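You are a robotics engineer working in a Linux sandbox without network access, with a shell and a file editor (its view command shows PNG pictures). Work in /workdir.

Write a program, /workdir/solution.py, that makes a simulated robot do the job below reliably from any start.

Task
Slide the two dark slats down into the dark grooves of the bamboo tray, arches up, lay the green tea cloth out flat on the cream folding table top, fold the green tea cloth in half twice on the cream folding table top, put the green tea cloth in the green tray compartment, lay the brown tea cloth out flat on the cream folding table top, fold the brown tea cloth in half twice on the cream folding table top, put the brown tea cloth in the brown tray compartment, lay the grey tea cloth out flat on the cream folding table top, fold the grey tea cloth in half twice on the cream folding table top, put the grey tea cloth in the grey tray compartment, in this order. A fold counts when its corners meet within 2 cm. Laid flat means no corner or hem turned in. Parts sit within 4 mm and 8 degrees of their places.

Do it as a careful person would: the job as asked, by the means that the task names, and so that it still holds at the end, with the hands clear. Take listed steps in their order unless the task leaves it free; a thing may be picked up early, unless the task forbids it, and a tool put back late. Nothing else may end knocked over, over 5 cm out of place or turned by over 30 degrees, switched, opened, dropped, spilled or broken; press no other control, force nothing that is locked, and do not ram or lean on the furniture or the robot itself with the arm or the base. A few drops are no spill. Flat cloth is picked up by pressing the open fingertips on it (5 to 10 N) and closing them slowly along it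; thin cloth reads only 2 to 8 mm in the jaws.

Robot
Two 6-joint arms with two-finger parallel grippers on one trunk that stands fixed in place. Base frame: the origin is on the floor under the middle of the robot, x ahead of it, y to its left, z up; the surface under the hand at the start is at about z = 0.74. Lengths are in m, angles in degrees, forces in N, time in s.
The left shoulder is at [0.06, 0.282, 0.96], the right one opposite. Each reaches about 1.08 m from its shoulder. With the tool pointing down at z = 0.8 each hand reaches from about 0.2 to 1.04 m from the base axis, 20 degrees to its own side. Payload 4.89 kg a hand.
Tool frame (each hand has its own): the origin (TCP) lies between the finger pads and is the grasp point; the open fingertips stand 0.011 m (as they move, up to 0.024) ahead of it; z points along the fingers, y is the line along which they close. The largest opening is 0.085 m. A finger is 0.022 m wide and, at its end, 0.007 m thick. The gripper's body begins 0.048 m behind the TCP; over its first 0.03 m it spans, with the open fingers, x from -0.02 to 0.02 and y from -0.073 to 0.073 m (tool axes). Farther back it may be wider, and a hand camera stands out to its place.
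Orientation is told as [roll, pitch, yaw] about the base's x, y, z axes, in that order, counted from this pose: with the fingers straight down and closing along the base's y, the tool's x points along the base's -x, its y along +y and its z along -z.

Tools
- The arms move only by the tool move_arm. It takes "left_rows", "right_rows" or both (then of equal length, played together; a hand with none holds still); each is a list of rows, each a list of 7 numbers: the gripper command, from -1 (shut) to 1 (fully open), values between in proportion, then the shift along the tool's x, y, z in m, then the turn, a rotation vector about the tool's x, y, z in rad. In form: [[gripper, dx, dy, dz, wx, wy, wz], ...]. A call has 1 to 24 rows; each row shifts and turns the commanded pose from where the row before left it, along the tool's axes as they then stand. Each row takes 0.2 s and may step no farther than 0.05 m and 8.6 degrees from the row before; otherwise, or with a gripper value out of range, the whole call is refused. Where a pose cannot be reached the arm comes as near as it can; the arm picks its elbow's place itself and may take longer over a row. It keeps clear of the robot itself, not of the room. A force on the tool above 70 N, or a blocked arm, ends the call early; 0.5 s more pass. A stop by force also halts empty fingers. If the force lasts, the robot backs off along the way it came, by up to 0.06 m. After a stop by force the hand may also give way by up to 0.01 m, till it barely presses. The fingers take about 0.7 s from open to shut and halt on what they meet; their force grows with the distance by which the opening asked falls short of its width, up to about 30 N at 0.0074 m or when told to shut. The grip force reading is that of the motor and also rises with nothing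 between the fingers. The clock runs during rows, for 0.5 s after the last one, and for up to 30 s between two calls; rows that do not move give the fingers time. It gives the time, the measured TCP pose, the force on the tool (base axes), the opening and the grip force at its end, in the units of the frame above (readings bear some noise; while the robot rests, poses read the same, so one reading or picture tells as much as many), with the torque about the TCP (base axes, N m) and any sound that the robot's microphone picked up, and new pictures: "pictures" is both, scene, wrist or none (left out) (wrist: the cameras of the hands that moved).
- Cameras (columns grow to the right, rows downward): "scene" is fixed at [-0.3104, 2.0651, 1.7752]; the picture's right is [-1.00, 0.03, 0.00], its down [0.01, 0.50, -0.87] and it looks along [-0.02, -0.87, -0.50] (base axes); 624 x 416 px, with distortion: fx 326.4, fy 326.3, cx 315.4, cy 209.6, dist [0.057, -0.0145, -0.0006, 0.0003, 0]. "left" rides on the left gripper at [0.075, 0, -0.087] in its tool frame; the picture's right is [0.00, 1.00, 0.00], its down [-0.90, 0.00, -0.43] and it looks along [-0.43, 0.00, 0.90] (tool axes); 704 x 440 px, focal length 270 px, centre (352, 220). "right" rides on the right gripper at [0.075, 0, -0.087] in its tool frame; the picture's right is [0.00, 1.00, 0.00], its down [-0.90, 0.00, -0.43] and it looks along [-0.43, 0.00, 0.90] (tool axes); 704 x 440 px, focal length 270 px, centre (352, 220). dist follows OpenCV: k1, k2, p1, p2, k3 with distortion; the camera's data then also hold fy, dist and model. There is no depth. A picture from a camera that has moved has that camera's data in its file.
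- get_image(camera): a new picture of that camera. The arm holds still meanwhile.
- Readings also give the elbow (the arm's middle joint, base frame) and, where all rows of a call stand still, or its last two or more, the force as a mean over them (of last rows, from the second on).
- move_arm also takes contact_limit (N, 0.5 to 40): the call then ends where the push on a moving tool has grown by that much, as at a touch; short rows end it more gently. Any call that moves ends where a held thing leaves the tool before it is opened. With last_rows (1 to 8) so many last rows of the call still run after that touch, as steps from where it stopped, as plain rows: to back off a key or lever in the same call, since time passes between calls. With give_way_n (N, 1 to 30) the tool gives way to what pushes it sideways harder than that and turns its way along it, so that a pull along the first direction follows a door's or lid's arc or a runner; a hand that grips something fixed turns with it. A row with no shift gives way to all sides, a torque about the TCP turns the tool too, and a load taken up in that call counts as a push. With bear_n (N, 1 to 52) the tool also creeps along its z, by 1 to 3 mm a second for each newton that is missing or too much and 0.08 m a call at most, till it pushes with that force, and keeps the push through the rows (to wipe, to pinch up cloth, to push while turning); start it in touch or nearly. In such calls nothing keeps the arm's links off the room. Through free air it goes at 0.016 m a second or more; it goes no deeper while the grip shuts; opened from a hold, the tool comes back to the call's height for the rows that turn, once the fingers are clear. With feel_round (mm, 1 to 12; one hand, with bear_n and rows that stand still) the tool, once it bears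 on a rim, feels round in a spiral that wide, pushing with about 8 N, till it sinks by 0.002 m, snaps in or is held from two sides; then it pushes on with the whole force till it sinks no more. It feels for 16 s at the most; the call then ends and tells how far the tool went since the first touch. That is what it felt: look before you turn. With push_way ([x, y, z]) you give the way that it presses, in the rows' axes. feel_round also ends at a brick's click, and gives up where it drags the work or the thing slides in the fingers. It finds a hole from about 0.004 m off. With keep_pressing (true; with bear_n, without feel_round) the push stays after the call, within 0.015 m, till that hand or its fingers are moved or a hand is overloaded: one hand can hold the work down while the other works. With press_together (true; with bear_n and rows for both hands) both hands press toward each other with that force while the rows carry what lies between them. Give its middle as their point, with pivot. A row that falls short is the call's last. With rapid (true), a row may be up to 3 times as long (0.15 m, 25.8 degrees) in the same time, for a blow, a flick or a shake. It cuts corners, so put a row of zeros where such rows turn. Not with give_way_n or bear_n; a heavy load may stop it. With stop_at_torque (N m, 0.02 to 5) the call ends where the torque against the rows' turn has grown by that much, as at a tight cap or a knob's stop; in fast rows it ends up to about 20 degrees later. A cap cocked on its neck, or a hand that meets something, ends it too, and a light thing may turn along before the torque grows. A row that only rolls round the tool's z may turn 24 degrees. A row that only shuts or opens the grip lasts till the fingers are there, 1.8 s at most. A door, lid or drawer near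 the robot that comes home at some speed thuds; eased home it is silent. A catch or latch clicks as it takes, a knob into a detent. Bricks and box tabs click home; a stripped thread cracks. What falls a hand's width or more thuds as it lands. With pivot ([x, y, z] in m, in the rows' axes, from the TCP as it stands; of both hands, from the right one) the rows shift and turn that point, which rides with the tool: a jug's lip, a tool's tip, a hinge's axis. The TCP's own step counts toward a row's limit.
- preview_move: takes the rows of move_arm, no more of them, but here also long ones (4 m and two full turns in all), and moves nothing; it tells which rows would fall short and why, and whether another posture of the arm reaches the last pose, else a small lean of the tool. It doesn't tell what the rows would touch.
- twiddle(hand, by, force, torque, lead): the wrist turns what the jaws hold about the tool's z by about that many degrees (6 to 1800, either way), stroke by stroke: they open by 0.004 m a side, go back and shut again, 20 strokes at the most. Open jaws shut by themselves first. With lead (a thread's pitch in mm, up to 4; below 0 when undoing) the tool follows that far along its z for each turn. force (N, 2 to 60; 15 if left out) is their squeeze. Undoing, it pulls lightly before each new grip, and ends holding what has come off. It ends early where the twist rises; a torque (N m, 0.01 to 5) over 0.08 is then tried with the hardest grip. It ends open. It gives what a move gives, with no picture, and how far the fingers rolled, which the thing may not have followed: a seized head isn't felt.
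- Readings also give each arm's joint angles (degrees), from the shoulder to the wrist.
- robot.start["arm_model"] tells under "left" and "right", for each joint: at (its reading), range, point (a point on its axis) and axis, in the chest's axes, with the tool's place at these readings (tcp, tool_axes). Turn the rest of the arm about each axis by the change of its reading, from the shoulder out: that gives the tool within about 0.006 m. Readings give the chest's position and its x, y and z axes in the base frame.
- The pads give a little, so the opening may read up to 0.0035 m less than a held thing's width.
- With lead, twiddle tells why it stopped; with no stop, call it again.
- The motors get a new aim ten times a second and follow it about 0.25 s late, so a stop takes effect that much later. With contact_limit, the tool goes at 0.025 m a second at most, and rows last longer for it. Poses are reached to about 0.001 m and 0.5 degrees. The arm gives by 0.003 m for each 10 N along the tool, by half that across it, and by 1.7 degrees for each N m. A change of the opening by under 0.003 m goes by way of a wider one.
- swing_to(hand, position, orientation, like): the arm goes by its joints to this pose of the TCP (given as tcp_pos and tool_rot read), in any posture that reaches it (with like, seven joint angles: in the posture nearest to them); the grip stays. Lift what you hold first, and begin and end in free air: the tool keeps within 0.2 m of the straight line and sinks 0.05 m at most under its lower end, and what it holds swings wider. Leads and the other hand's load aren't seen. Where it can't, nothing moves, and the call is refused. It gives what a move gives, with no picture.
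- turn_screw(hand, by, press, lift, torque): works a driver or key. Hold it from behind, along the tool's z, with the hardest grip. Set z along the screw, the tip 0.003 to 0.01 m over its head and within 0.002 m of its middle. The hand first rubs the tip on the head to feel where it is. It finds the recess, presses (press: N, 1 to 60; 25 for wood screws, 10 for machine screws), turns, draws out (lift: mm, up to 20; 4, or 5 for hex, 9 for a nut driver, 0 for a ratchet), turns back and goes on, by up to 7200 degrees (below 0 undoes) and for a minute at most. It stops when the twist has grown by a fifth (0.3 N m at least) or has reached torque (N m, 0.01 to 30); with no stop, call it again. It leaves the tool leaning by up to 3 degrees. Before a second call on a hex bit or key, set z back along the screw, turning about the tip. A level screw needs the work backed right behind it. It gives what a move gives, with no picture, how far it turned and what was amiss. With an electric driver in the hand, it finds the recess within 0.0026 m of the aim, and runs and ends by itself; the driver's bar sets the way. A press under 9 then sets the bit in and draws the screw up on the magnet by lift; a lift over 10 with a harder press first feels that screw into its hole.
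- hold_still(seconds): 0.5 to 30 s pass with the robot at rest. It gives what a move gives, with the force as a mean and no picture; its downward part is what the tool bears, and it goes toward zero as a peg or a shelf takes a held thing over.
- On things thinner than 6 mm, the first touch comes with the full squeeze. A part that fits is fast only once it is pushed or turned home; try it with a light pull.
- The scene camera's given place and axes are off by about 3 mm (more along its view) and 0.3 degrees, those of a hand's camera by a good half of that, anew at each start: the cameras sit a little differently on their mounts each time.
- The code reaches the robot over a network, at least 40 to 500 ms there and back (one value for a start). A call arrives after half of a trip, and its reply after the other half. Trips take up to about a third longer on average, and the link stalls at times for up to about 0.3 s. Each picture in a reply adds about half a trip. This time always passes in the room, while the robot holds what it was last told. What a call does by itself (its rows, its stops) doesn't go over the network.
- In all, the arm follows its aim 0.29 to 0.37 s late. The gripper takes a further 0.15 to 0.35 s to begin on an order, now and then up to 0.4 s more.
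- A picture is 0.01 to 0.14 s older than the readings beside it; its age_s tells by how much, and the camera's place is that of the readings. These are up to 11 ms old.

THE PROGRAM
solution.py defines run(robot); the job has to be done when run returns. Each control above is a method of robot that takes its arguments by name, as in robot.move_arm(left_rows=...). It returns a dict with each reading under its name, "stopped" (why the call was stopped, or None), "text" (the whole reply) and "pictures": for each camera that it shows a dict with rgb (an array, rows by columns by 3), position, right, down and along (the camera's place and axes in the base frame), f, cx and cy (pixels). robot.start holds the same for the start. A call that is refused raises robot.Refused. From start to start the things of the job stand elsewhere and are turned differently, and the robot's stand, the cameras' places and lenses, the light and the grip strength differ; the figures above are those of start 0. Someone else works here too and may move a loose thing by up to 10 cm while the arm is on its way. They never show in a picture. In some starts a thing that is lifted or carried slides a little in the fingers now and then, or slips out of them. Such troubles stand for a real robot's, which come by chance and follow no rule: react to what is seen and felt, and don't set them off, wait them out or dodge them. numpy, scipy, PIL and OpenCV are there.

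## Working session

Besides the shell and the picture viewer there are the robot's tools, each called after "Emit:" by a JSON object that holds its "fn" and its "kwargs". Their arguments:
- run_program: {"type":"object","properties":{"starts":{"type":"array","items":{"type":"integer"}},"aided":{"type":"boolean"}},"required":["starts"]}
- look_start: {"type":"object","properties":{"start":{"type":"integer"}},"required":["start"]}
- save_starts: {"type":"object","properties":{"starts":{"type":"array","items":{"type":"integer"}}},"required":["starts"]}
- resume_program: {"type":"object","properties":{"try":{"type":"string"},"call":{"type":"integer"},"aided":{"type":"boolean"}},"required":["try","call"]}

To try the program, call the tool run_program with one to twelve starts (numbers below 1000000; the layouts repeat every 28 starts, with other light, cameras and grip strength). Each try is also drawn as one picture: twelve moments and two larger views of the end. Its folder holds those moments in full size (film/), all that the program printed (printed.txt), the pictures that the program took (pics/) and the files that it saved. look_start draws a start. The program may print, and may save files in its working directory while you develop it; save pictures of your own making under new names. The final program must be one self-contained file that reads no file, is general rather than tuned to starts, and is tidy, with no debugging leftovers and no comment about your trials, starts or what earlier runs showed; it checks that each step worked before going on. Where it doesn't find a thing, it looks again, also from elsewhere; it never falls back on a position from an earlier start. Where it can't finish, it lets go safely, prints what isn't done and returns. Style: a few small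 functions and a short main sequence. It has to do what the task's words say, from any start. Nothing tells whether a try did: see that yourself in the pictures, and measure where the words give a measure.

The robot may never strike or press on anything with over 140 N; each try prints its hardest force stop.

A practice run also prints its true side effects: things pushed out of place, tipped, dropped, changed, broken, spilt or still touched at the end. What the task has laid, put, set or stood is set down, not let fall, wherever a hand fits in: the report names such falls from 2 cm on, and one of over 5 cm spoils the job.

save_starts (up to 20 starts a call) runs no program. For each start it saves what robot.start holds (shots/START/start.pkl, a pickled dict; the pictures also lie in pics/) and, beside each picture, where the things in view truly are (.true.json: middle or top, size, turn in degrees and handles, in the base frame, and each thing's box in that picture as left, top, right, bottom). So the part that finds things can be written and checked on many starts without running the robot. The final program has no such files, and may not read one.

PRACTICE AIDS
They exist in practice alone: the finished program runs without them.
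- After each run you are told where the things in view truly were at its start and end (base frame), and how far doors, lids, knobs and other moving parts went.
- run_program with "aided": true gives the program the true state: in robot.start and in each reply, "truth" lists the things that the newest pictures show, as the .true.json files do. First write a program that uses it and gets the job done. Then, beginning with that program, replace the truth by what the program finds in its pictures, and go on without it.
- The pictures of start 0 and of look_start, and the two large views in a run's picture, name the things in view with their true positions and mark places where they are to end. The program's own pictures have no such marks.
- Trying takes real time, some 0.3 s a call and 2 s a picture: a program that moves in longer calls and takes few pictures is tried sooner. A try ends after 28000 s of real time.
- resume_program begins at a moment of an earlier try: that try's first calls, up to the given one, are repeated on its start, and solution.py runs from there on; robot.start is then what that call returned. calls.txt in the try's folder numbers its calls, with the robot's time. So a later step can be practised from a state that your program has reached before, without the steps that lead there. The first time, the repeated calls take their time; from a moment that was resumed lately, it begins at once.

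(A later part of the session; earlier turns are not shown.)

View /workdir/v/a.jpg

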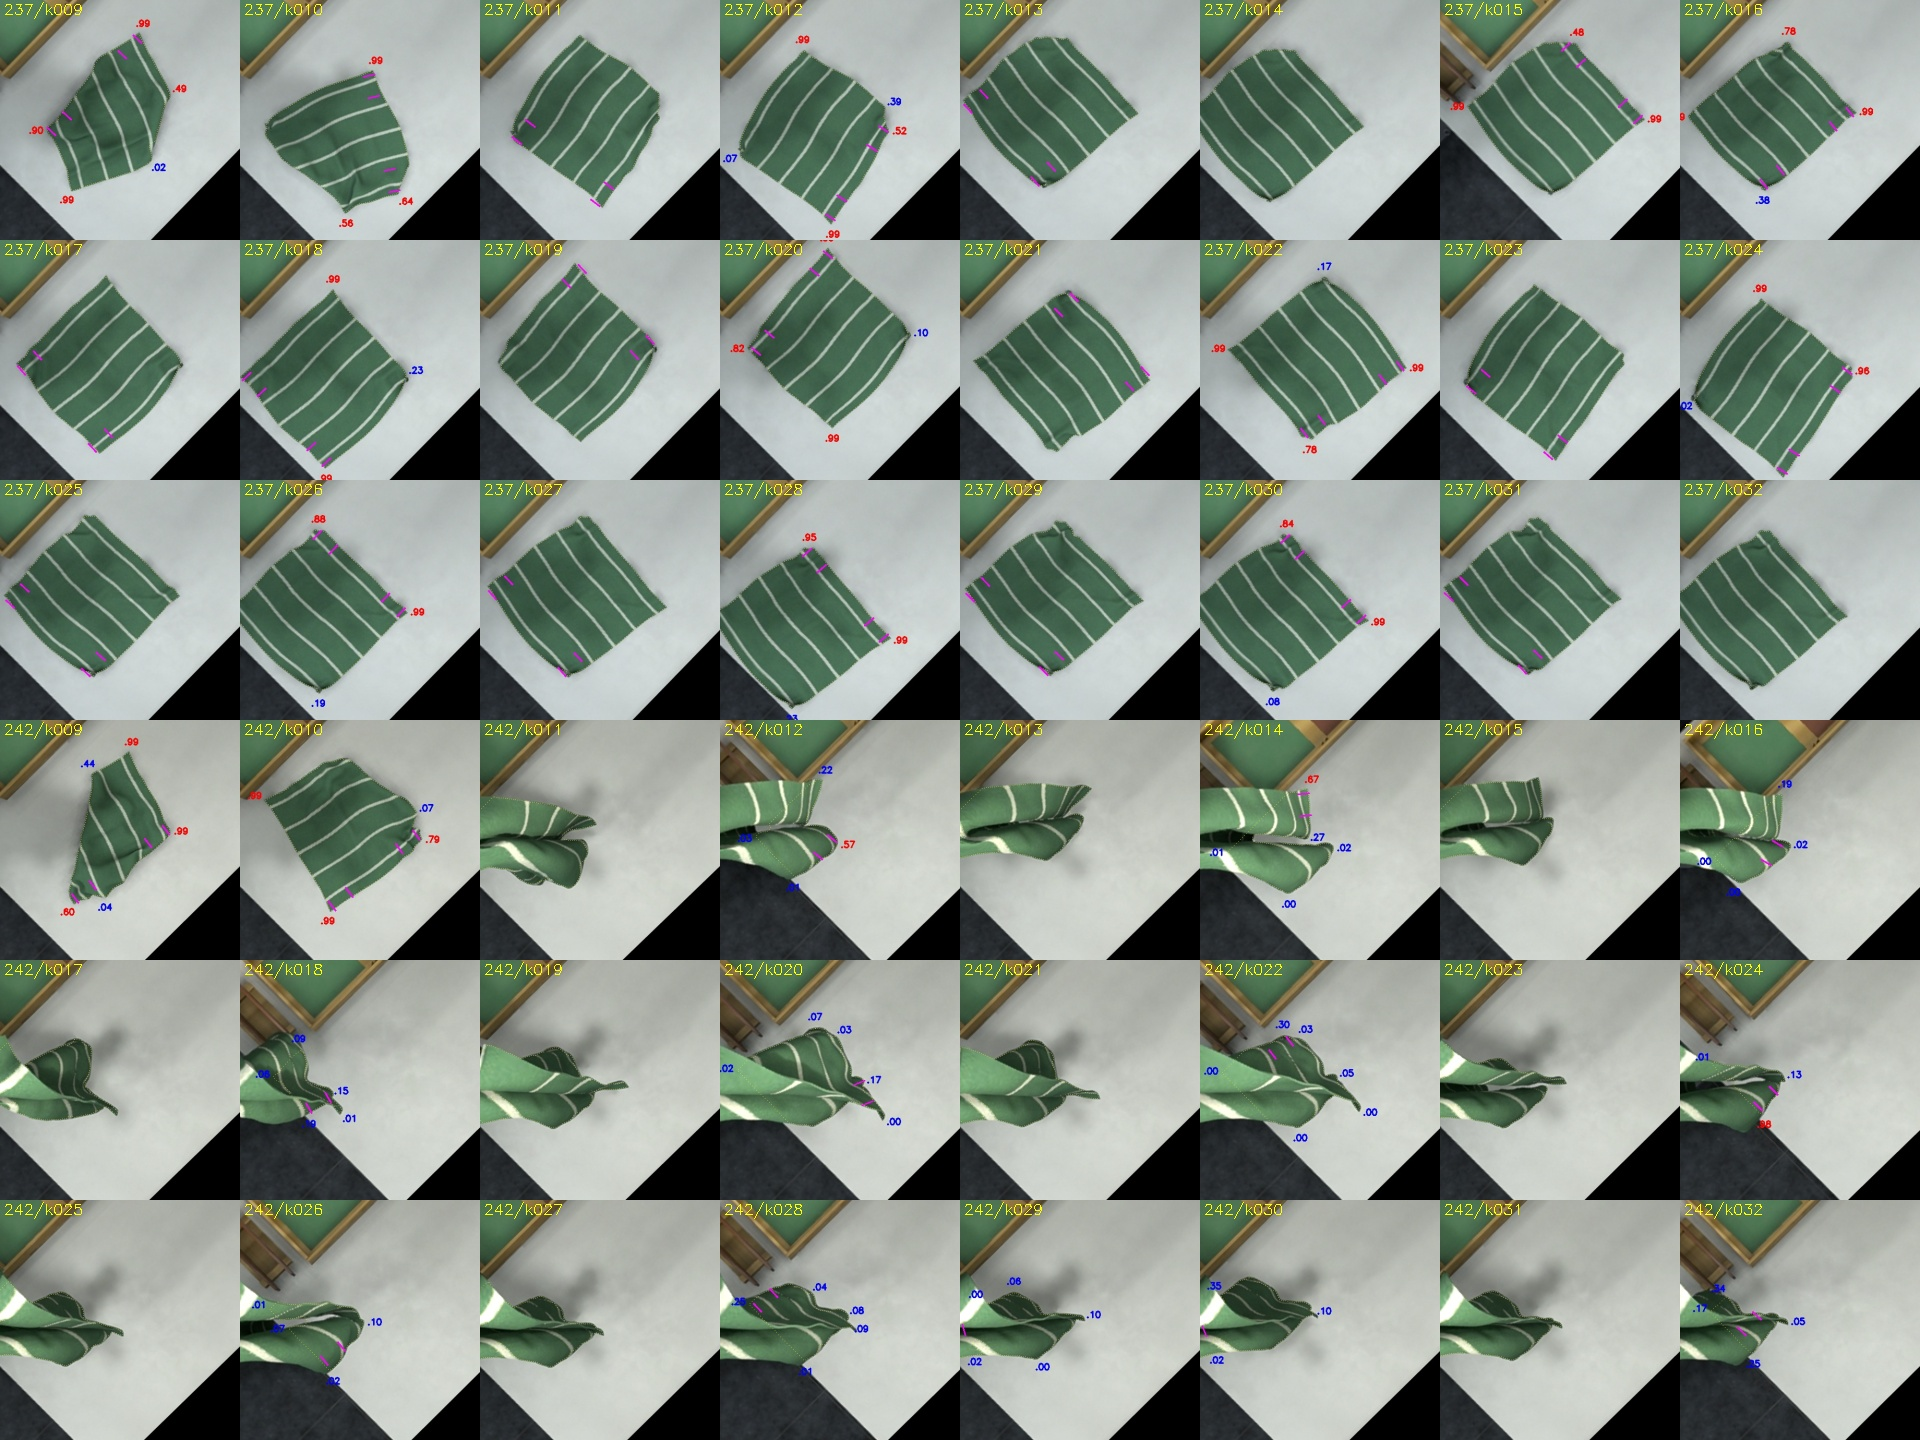

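```bash
cd /workdir; wc -l dev/*.py
```

```text
    62 dev/dbg.py
    28 dev/e1.py
    45 dev/e10.py
    40 dev/e11.py
    13 dev/e12.py
    34 dev/e13.py
    35 dev/e14.py
    42 dev/e15.py
    30 dev/e16.py
    20 dev/e17.py
    40 dev/e2.py
    23 dev/e3.py
   140 dev/e4.py
    56 dev/e5.py
    67 dev/e6.py
    11 dev/e7.py
    54 dev/e8.py
    87 dev/e9.py
    96 dev/lib0.py
   215 dev/old_p4.py
   222 dev/p0_motion.py
   154 dev/p1_view.py
    93 dev/p1b_survey.py
   195 dev/p1c_slats.py
   128 dev/p2_scene.py
    78 dev/p3_clothsee.py
   367 dev/p4_cloth.py
   198 dev/p5_fold.py
    46 dev/p6_main.py
  2619 total
```

```bash
cd /workdir; cat dev/p0_motion.py dev/p1_view.py
```

```text
from itertools import combinations, product, takewhile

import cv2
import numpy as np
from scipy import ndimage, optimize
from scipy.spatial.transform import Rotation

TABLE_Z = 0.74
UP = np.array([0., 0., 1.])
SHOULDER = {'left': np.array([0.06, 0.42, 0.96]), 'right': np.array([0.06, -0.42, 0.96])}
HAND_DOWN = np.diag([-1., 1., -1.])
TIP = 0.024                         # shut fingertips ahead of the TCP
OPEN = 0.085
ARM_SPAN = 0.805                    # shoulder to wrist, short of a straight elbow


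class Trouble(Exception):
    """A step cannot be finished."""


# ---------------------------------------------------------------- geometry
# A pose is [x, y, z, yaw, lean x, lean y]: the place of the shut fingertips, the turn
# of the hand about the vertical and the lean of the fingers from it, in degrees.

def heading(degrees):
    return np.array([np.cos(np.radians(degrees)), np.sin(np.radians(degrees))])


def bearing(v):
    return np.degrees(np.arctan2(v[1], v[0]))


def wrap(degrees, period=360):
    return (degrees + period / 2) % period - period / 2


def unit(v):
    return v / max(np.linalg.norm(v), 1e-9)


def dist(a, b):
    return np.linalg.norm(np.asarray(a)[:2] - np.asarray(b)[:2])


def pose(xy, height, yaw, lean=(0, 0)):
    return np.array([xy[0], xy[1], TABLE_Z + height, yaw, lean[0], lean[1]], float)


def raised(p, by):
    return p + [0, 0, by, 0, 0, 0]


def shifted(p, by, height=0.):
    return p + np.r_[by, height, 0, 0, 0]


def leaning(p, by):
    return p + np.r_[0, 0, 0, 0, by]


def axes(p):
    lean, turn = (cv2.Rodrigues(np.radians(v))[0] for v in ([p[5], -p[4], 0.], [0., 0., p[3]]))
    return lean @ turn @ HAND_DOWN


def tcp(p):
    return p[:3] - TIP * axes(p)[:, 2]


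def wrist(hand, p):
    """The direction of the arm's plane, and the place of the wrist's first joint."""
    z = axes(p)[:, 2]
    middle = p[:3] - (0.242 + TIP) * z
    way = middle - SHOULDER[hand]
    offset = np.degrees(np.arcsin(min(1, 0.134 / np.hypot(*way[:2]))))
    azimuth = bearing(way) + (offset if hand == 'left' else -offset)
    out = np.append(heading(azimuth), 0)
    return azimuth, middle - 0.1 * unit(out * -z[2] + UP * (z @ out))


def arm_plane(hand, p):
    """The direction of the arm's plane, and the wrist's distance from the shoulder in it."""
    azimuth, joint = wrist(hand, p)
    joint = joint - SHOULDER[hand]
    return azimuth, np.hypot(joint[:2] @ heading(azimuth), joint[2])


def balls(hand, p, gap):
    """Middles and radii of balls that cover the hand, its camera and its wrist."""
    finger = [(gap / 2 + 0.003, -0.012, 0.012), (gap / 2 + 0.005, -0.032, 0.014), (gap / 2 + 0.012, -0.055, 0.02),
              (0.04, -0.09, 0.03)]
    local = np.array([(0, side * y, z, radius) for side in (1, -1) for y, z, radius in finger]
                     + [(0.075, 0, -0.115, 0.038), (0, 0, -0.13, 0.05), (0, 0, -0.19, 0.05), (0, 0, -0.26, 0.055)])
    return np.vstack([p[:3] + local[:, :3] @ axes(p).T, wrist(hand, p)[1]]), np.append(local[:, 3], 0.055)


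def room_between(poses, gap):
    (a, ra), (b, rb) = (balls(hand, poses[hand], gap) for hand in SHOULDER)
    return (np.linalg.norm(a[:, None] - b, axis=2) - ra[:, None] - rb).min()


def reaches(hand, p):
    azimuth, span = arm_plane(hand, p)
    return span <= ARM_SPAN + 1e-3 and abs(p[3] - azimuth) < 172


def in_reach(hand, p):
    """The pose with the fingers leaning outward as far as the arm needs to get there."""
    p = np.array(p, float)
    out = unit(p[:2] - SHOULDER[hand][:2])
    while arm_plane(hand, p)[1] > ARM_SPAN:
        if p[4:] @ out < (45 if p[2] < TABLE_Z + 0.05 else 55):
            p[4:] += out
        else:
            p[:2] -= 0.002 * out
    azimuth = arm_plane(hand, p)[0]
    p[3] = np.clip(p[3], azimuth - 171, azimuth + 171)
    return p


# ---------------------------------------------------------------- arms

class Arms:
    """Turns poses into rows of move_arm and keeps the newest readings."""

    def __init__(self, robot):
        self.robot, self.reply = robot, robot.start
        self.aim = {hand: np.zeros(6) for hand in SHOULDER}
        self.aim = {hand: self.where(hand) for hand in SHOULDER}
        self.gap = {hand: self.width(hand) if self.width(hand) > 0.012 else 0. for hand in SHOULDER}
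        self.calls = 0  #dbg

    def where(self, hand):
        turn = Rotation.from_euler('xyz', self.reply[hand + '_tool_rot'], degrees=True)
        z = -turn.apply(UP)
        lean = unit(z[:2]) * np.degrees(np.arccos(np.clip(-z[2], -1, 1)))
        yaw = (Rotation.from_rotvec([-lean[1], lean[0], 0], degrees=True) * turn).as_rotvec(degrees=True)[2]
        yaw = self.aim[hand][3] + wrap(yaw - self.aim[hand][3])
        return np.r_[self.reply[hand + '_tcp_pos'] + TIP * z, yaw, lean]

    def force(self, hand):
        return np.array(self.reply[hand + '_ft_force'])

    def width(self, hand):
        return self.reply[hand + '_width']

    def picture(self, hand):
        self.calls += 1  #dbg
        reply = self.robot.get_image(camera=hand); self.truth = reply.get('truth'); return reply['pictures'][hand]  #dbg
        return self.robot.get_image(camera=hand)['pictures'][hand]

    def play(self, paths, gaps=None, rest=0, **options):
        """Runs one pose a row for each hand; gaps are the openings, one or one a row. False if stopped."""
        paths = {hand: list(path) + [path[-1]] * rest for hand, path in paths.items()}
        count = len(next(iter(paths.values())))
        gaps = {hand: np.broadcast_to((gaps or {}).get(hand, self.gap[hand]), count) for hand in paths}
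        for first in range(0, count, 24):
            rows = {}
            for hand, path in paths.items():
                rows[hand + '_rows'] = []
                for p, gap in zip(path[first:first + 24], gaps[hand][first:]):
                    was = axes(self.aim[hand]).T
                    row = np.r_[np.clip(2 * gap / OPEN - 1, -1, 1), was @ (tcp(p) - tcp(self.aim[hand])),
                                Rotation.from_matrix(was @ axes(p)).as_rotvec()]
                    rows[hand + '_rows'].append(row.tolist())
                    self.aim[hand], self.gap[hand] = np.array(p), gap
            t0, s0 = time.time(), self.reply['time_s']  #dbg
            self.reply = self.robot.move_arm(**rows, **options)
            log_call(self, paths, rows, t0, s0)  #dbg
            off = {hand: np.linalg.norm(self.where(hand)[:3] - self.aim[hand][:3]) for hand in paths}
            failed = self.reply['stopped'] or (max(off.values()) > 0.02 and 'bear_n' not in options)
            for hand in paths:
                settled = rest and first + 24 >= count and np.linalg.norm(self.force(hand)) < 2.5
                if failed or 'bear_n' in options or (settled and off[hand] > 0.002):
                    self.aim[hand] = self.where(hand)
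            if failed:
                return False
        return True

    def move(self, ways, gaps=None, step=0.045, turn=8., **options):
        """Takes each hand through its list of poses, both in step."""
        paths = {hand: [self.aim[hand]] for hand in ways}
        for goals in zip(*ways.values()):
            ends = {hand: (paths[hand][-1], in_reach(hand, goal)) for hand, goal in zip(ways, goals)}
            count = max(int(max(np.linalg.norm(tcp(b) - tcp(a)) / step, np.linalg.norm(b[3:] - a[3:]) / turn)) + 1
                        for a, b in ends.values())
            for hand, (a, b) in ends.items():
                paths[hand] += [in_reach(hand, a + (b - a) * k / count) for k in range(1, count + 1)]
        limit = (0.14, 24) if options.get('rapid') else (0.048, 8.3)
        rows = {hand: [] for hand in ways}
        for k in range(1, len(next(iter(paths.values())))):
            parts = max(int(max(np.linalg.norm(tcp(p[k]) - tcp(p[k - 1])) / limit[0],
                                np.linalg.norm(p[k][3:] - p[k - 1][3:]) / limit[1])) + 1 for p in paths.values())
            for hand, p in paths.items():
                rows[hand] += list(np.linspace(p[k - 1], p[k], parts + 1)[1:])
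        return self.play(rows, gaps, **options)

    def travel(self, goals, gaps=None, clear=0.11):
        """Brings empty hands to their poses, over everything that stands on the table."""
        ways = {}
        for hand, goal in goals.items():
            here = self.aim[hand]
            ways[hand] = [raised(p, max(0, TABLE_Z + clear - p[2])) for p in (here, goal)]
        for _ in range(2):
            if any(self.aim[hand][2] < TABLE_Z + clear - 0.005 for hand in goals):
                self.move({hand: way[:1] for hand, way in ways.items()})
            if self.move({hand: way[1:] for hand, way in ways.items()}, gaps, step=0.07, turn=17, rapid=True, rest=2):
                return True
        return False

    def settle(self, hand, goal):
        """Goes to the pose and trims away the error that long moves gather."""
        for _ in range(4):
            if not self.move({hand: [goal]}, step=0.03, rest=1):
                return False
            self.aim[hand] = self.where(hand)
            if dist(self.aim[hand], goal) < 0.0005:
                break
        return True

    def grip(self, hands, gap):
        self.play({hand: [self.aim[hand]] for hand in hands}, {hand: gap for hand in hands})


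# ---------------------------------------------------------------- pictures

CAMERA_PLACE = np.array([0.075, 0, -0.087])
OWN_FINGERS = np.array([[0, 440], [0, 385], [70, 335], [165, 322], [190, 305], [226, 248], [266, 248], [266, 300],
                        [240, 365], [250, 400], [280, 372], [424, 372], [454, 400], [464, 365], [438, 300],
                        [438, 248], [478, 248], [514, 305], [539, 322], [634, 335], [704, 385], [704, 440]])

# Red and blue against green, as logarithms, with the table top as white.
TINTS = {'cream': (0, 0), 'green': (-0.36, -0.25), 'brown': (0.37, -0.17), 'grey': (-0.05, 0.105), 'blue': (-0.27, 0.25),
         'bamboo': (0.2, -0.47)}


def project(pic, points):
    rel = points - pic['position']
    depth = np.maximum(rel @ pic['along'], 1e-3)
    return np.stack([pic['cx'] + pic['f'] * (rel @ pic['right']) / depth,
                     pic['cy'] + pic['f'] * (rel @ pic['down']) / depth], -1) - 0.5


def viewpoint(hand, xy, height, yaw, tilt=-10):
    """The pose from which the camera, that high, has xy in the middle of the picture's free part."""
    p = pose((0, 0), 0, yaw, tilt * heading(yaw))
    camera = np.append(xy - height * np.tan(np.radians(tilt + 10)) * heading(yaw), TABLE_Z + height)
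    p[:3] = camera - axes(p) @ (CAMERA_PLACE - TIP * UP)
    while arm_plane(hand, p)[1] > ARM_SPAN:
        p[:2] -= 0.005 * unit(p[:2] - SHOULDER[hand][:2])
    return p


def hidden(pic, arms, hand):
    """The pixels that the hand's own open fingers and the other hand cover."""
    mask = cv2.fillPoly(np.zeros(pic['rgb'].shape[:2], np.uint8), [OWN_FINGERS], 1)
    other = 'left' if hand == 'right' else 'right'
    p, half = arms.where(other), arms.width(other) / 2
    blocks = [((-0.014, 0.014), (-half - 0.012, half + 0.012), (-0.04, 0.002)),
              ((-0.022, 0.022), (-0.075, 0.075), (-0.11, -0.045)),
              ((-0.06, 0.06), (-0.07, 0.07), (-0.34, -0.11)),
              ((0.03, 0.105), (-0.03, 0.03), (-0.16, -0.095))]
    for block in blocks:
        corners = p[:3] + np.stack(np.meshgrid(*block), -1).reshape(-1, 3) @ axes(p).T
        corners = corners[(corners - pic['position']) @ pic['along'] > 0.02]
        if len(corners) > 2:
            cv2.fillConvexPoly(mask, cv2.convexHull(project(pic, corners).astype(np.int32)), 1)
    return mask


class Plan:
    """A picture redrawn as a map of a level plane, with the base's x to the right and y downward."""

    def __init__(self, pic, covered, centre, half, height=0.002, cell=0.001):
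        self.pic, self.covered = pic, covered
        self.origin, self.cell, self.height = np.asarray(centre)[:2] - half, cell, height
        steps = np.arange(int(2 * half / cell)) * cell
        self.xy = self.origin + np.stack(np.meshgrid(steps, steps), -1)
        pixels = project(pic, np.dstack([self.xy, np.full(self.xy.shape[:2], TABLE_Z + height)])).astype(np.float32)
        self.rgb = cv2.remap(np.asarray(pic['rgb'], np.float32), pixels, None, cv2.INTER_LINEAR)
        self.seen = cv2.remap(1 - covered, pixels, None, cv2.INTER_NEAREST) > 0
        free = np.asarray(pic['rgb'])[covered == 0][::7]
        white = np.median(free[free.min(1) >= np.percentile(free.min(1), 90)], 0)
        shade = np.log((cv2.GaussianBlur(self.rgb, (0, 0), 0.7) + 3) / np.float32(white + 3))
        self.dark, self.hue = -shade.mean(2), shade[..., ::2] - shade[..., 1:2]

    def tint(self, name):
        """The cells whose colour is nearer to that one than to the others."""
        nearest = np.argmin([np.linalg.norm(self.hue - np.float32(tint), axis=2) for tint in TINTS.values()], 0)
        return self.seen & (nearest == list(TINTS).index(name))

    def dyed(self, name):
        """The cells that have more of that colour than of the table's."""
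        tint = np.float32(TINTS[name])
        return self.seen & (cv2.GaussianBlur(self.hue @ tint / (tint @ tint), (0, 0), 1) > 0.45)

    def lowered(self, height):
        """Where the camera's rays through the cells meet the level plane at that height."""
        eye = self.pic['position'] - TABLE_Z * UP
        return eye[:2] + (self.xy - eye[:2]) * (eye[2] - height) / (eye[2] - self.height)

    def at(self, layer, xy):
        cells = (np.asarray(xy) - self.origin) / self.cell
        return ndimage.map_coordinates(layer, [cells[..., 1].ravel(), cells[..., 0].ravel()],
                                       order=1).reshape(cells.shape[:-1])

    def outline(self, mask):
        contours = cv2.findContours(mask.astype(np.uint8), cv2.RETR_EXTERNAL, cv2.CHAIN_APPROX_NONE)[0]
        return self.origin + max(contours, key=cv2.contourArea)[:, 0] * self.cell


class Box:
    """A level rectangle: its middle, the bearing of its first side and its two sizes."""

    def __init__(self, centre, angle, size):
        self.centre, self.angle, self.size = np.array(centre[:2], float), angle, np.array(size, float)
        self.axes = np.array([heading(angle), heading(angle + 90)])

    def place(self, first, second):
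        return self.centre + np.multiply.outer(first, self.axes[0]) + np.multiply.outer(second, self.axes[1])

    def local(self, xy):
        return (xy - self.centre) @ self.axes.T

    def holds(self, xy, margin=0.):
        return np.all(np.abs(self.local(xy)) < self.size / 2 + margin, -1)


def box_round(points, angle):
    """The smallest box round the points, with its first side within 45 degrees of the angle."""
    angle += wrap(cv2.minAreaRect((points * 1000).astype(np.float32))[2] - angle, 90)
    frame = Box((0, 0), angle, (0, 0))
    low, high = frame.local(points).min(0), frame.local(points).max(0)
    return Box(frame.place(*(low + high) / 2), angle, high - low)


def disc(radius):
    return cv2.getStructuringElement(cv2.MORPH_ELLIPSE, (2 * radius + 1, 2 * radius + 1))


def grown(mask, radius):
    return cv2.dilate(mask.astype(np.uint8), disc(radius)) > 0


def opened(mask, radius):
    return cv2.morphologyEx(mask.astype(np.uint8), cv2.MORPH_OPEN, disc(radius)) > 0


def hull(mask):
    filled = mask.astype(np.uint8)
    return cv2.fillConvexPoly(filled, cv2.convexHull(cv2.findNonZero(filled)), 1) > 0 if mask.any() else mask


def largest(mask):
    labels, count = ndimage.label(mask)
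    return labels == 1 + np.argmax(np.bincount(labels.ravel())[1:]) if count else mask > 0


def blob(mask, bridge, speck=1):
    """The largest patch of the mask, with specks left out and gaps bridged, by radii in cells."""
    return largest(~opened(~opened(mask, speck), bridge))


def cluster(mask, reach, speck=1):
    """The largest group of patches that lie within twice that many cells of each other."""
    mask = opened(mask, speck)
    return largest(ndimage.distance_transform_edt(~mask) < reach) & mask


def look(arms, hand, xy, height, yaw, half, level=0.002, cell=0.001, others=None):
    """The plan round xy, at that level over the table, from a camera that high."""
    arms.travel({hand: viewpoint(hand, xy, height, yaw), **(others or {})}, {hand: OPEN})
    pic = arms.picture(hand)
    plan = Plan(pic, hidden(pic, arms, hand), xy, half, level, cell)
    plan.name = keep(hand, pic=pic, cov=np.packbits(hidden(pic, arms, hand)), args=(xy, half, level, cell), truth=arms.truth)  #dbg
    return plan
```

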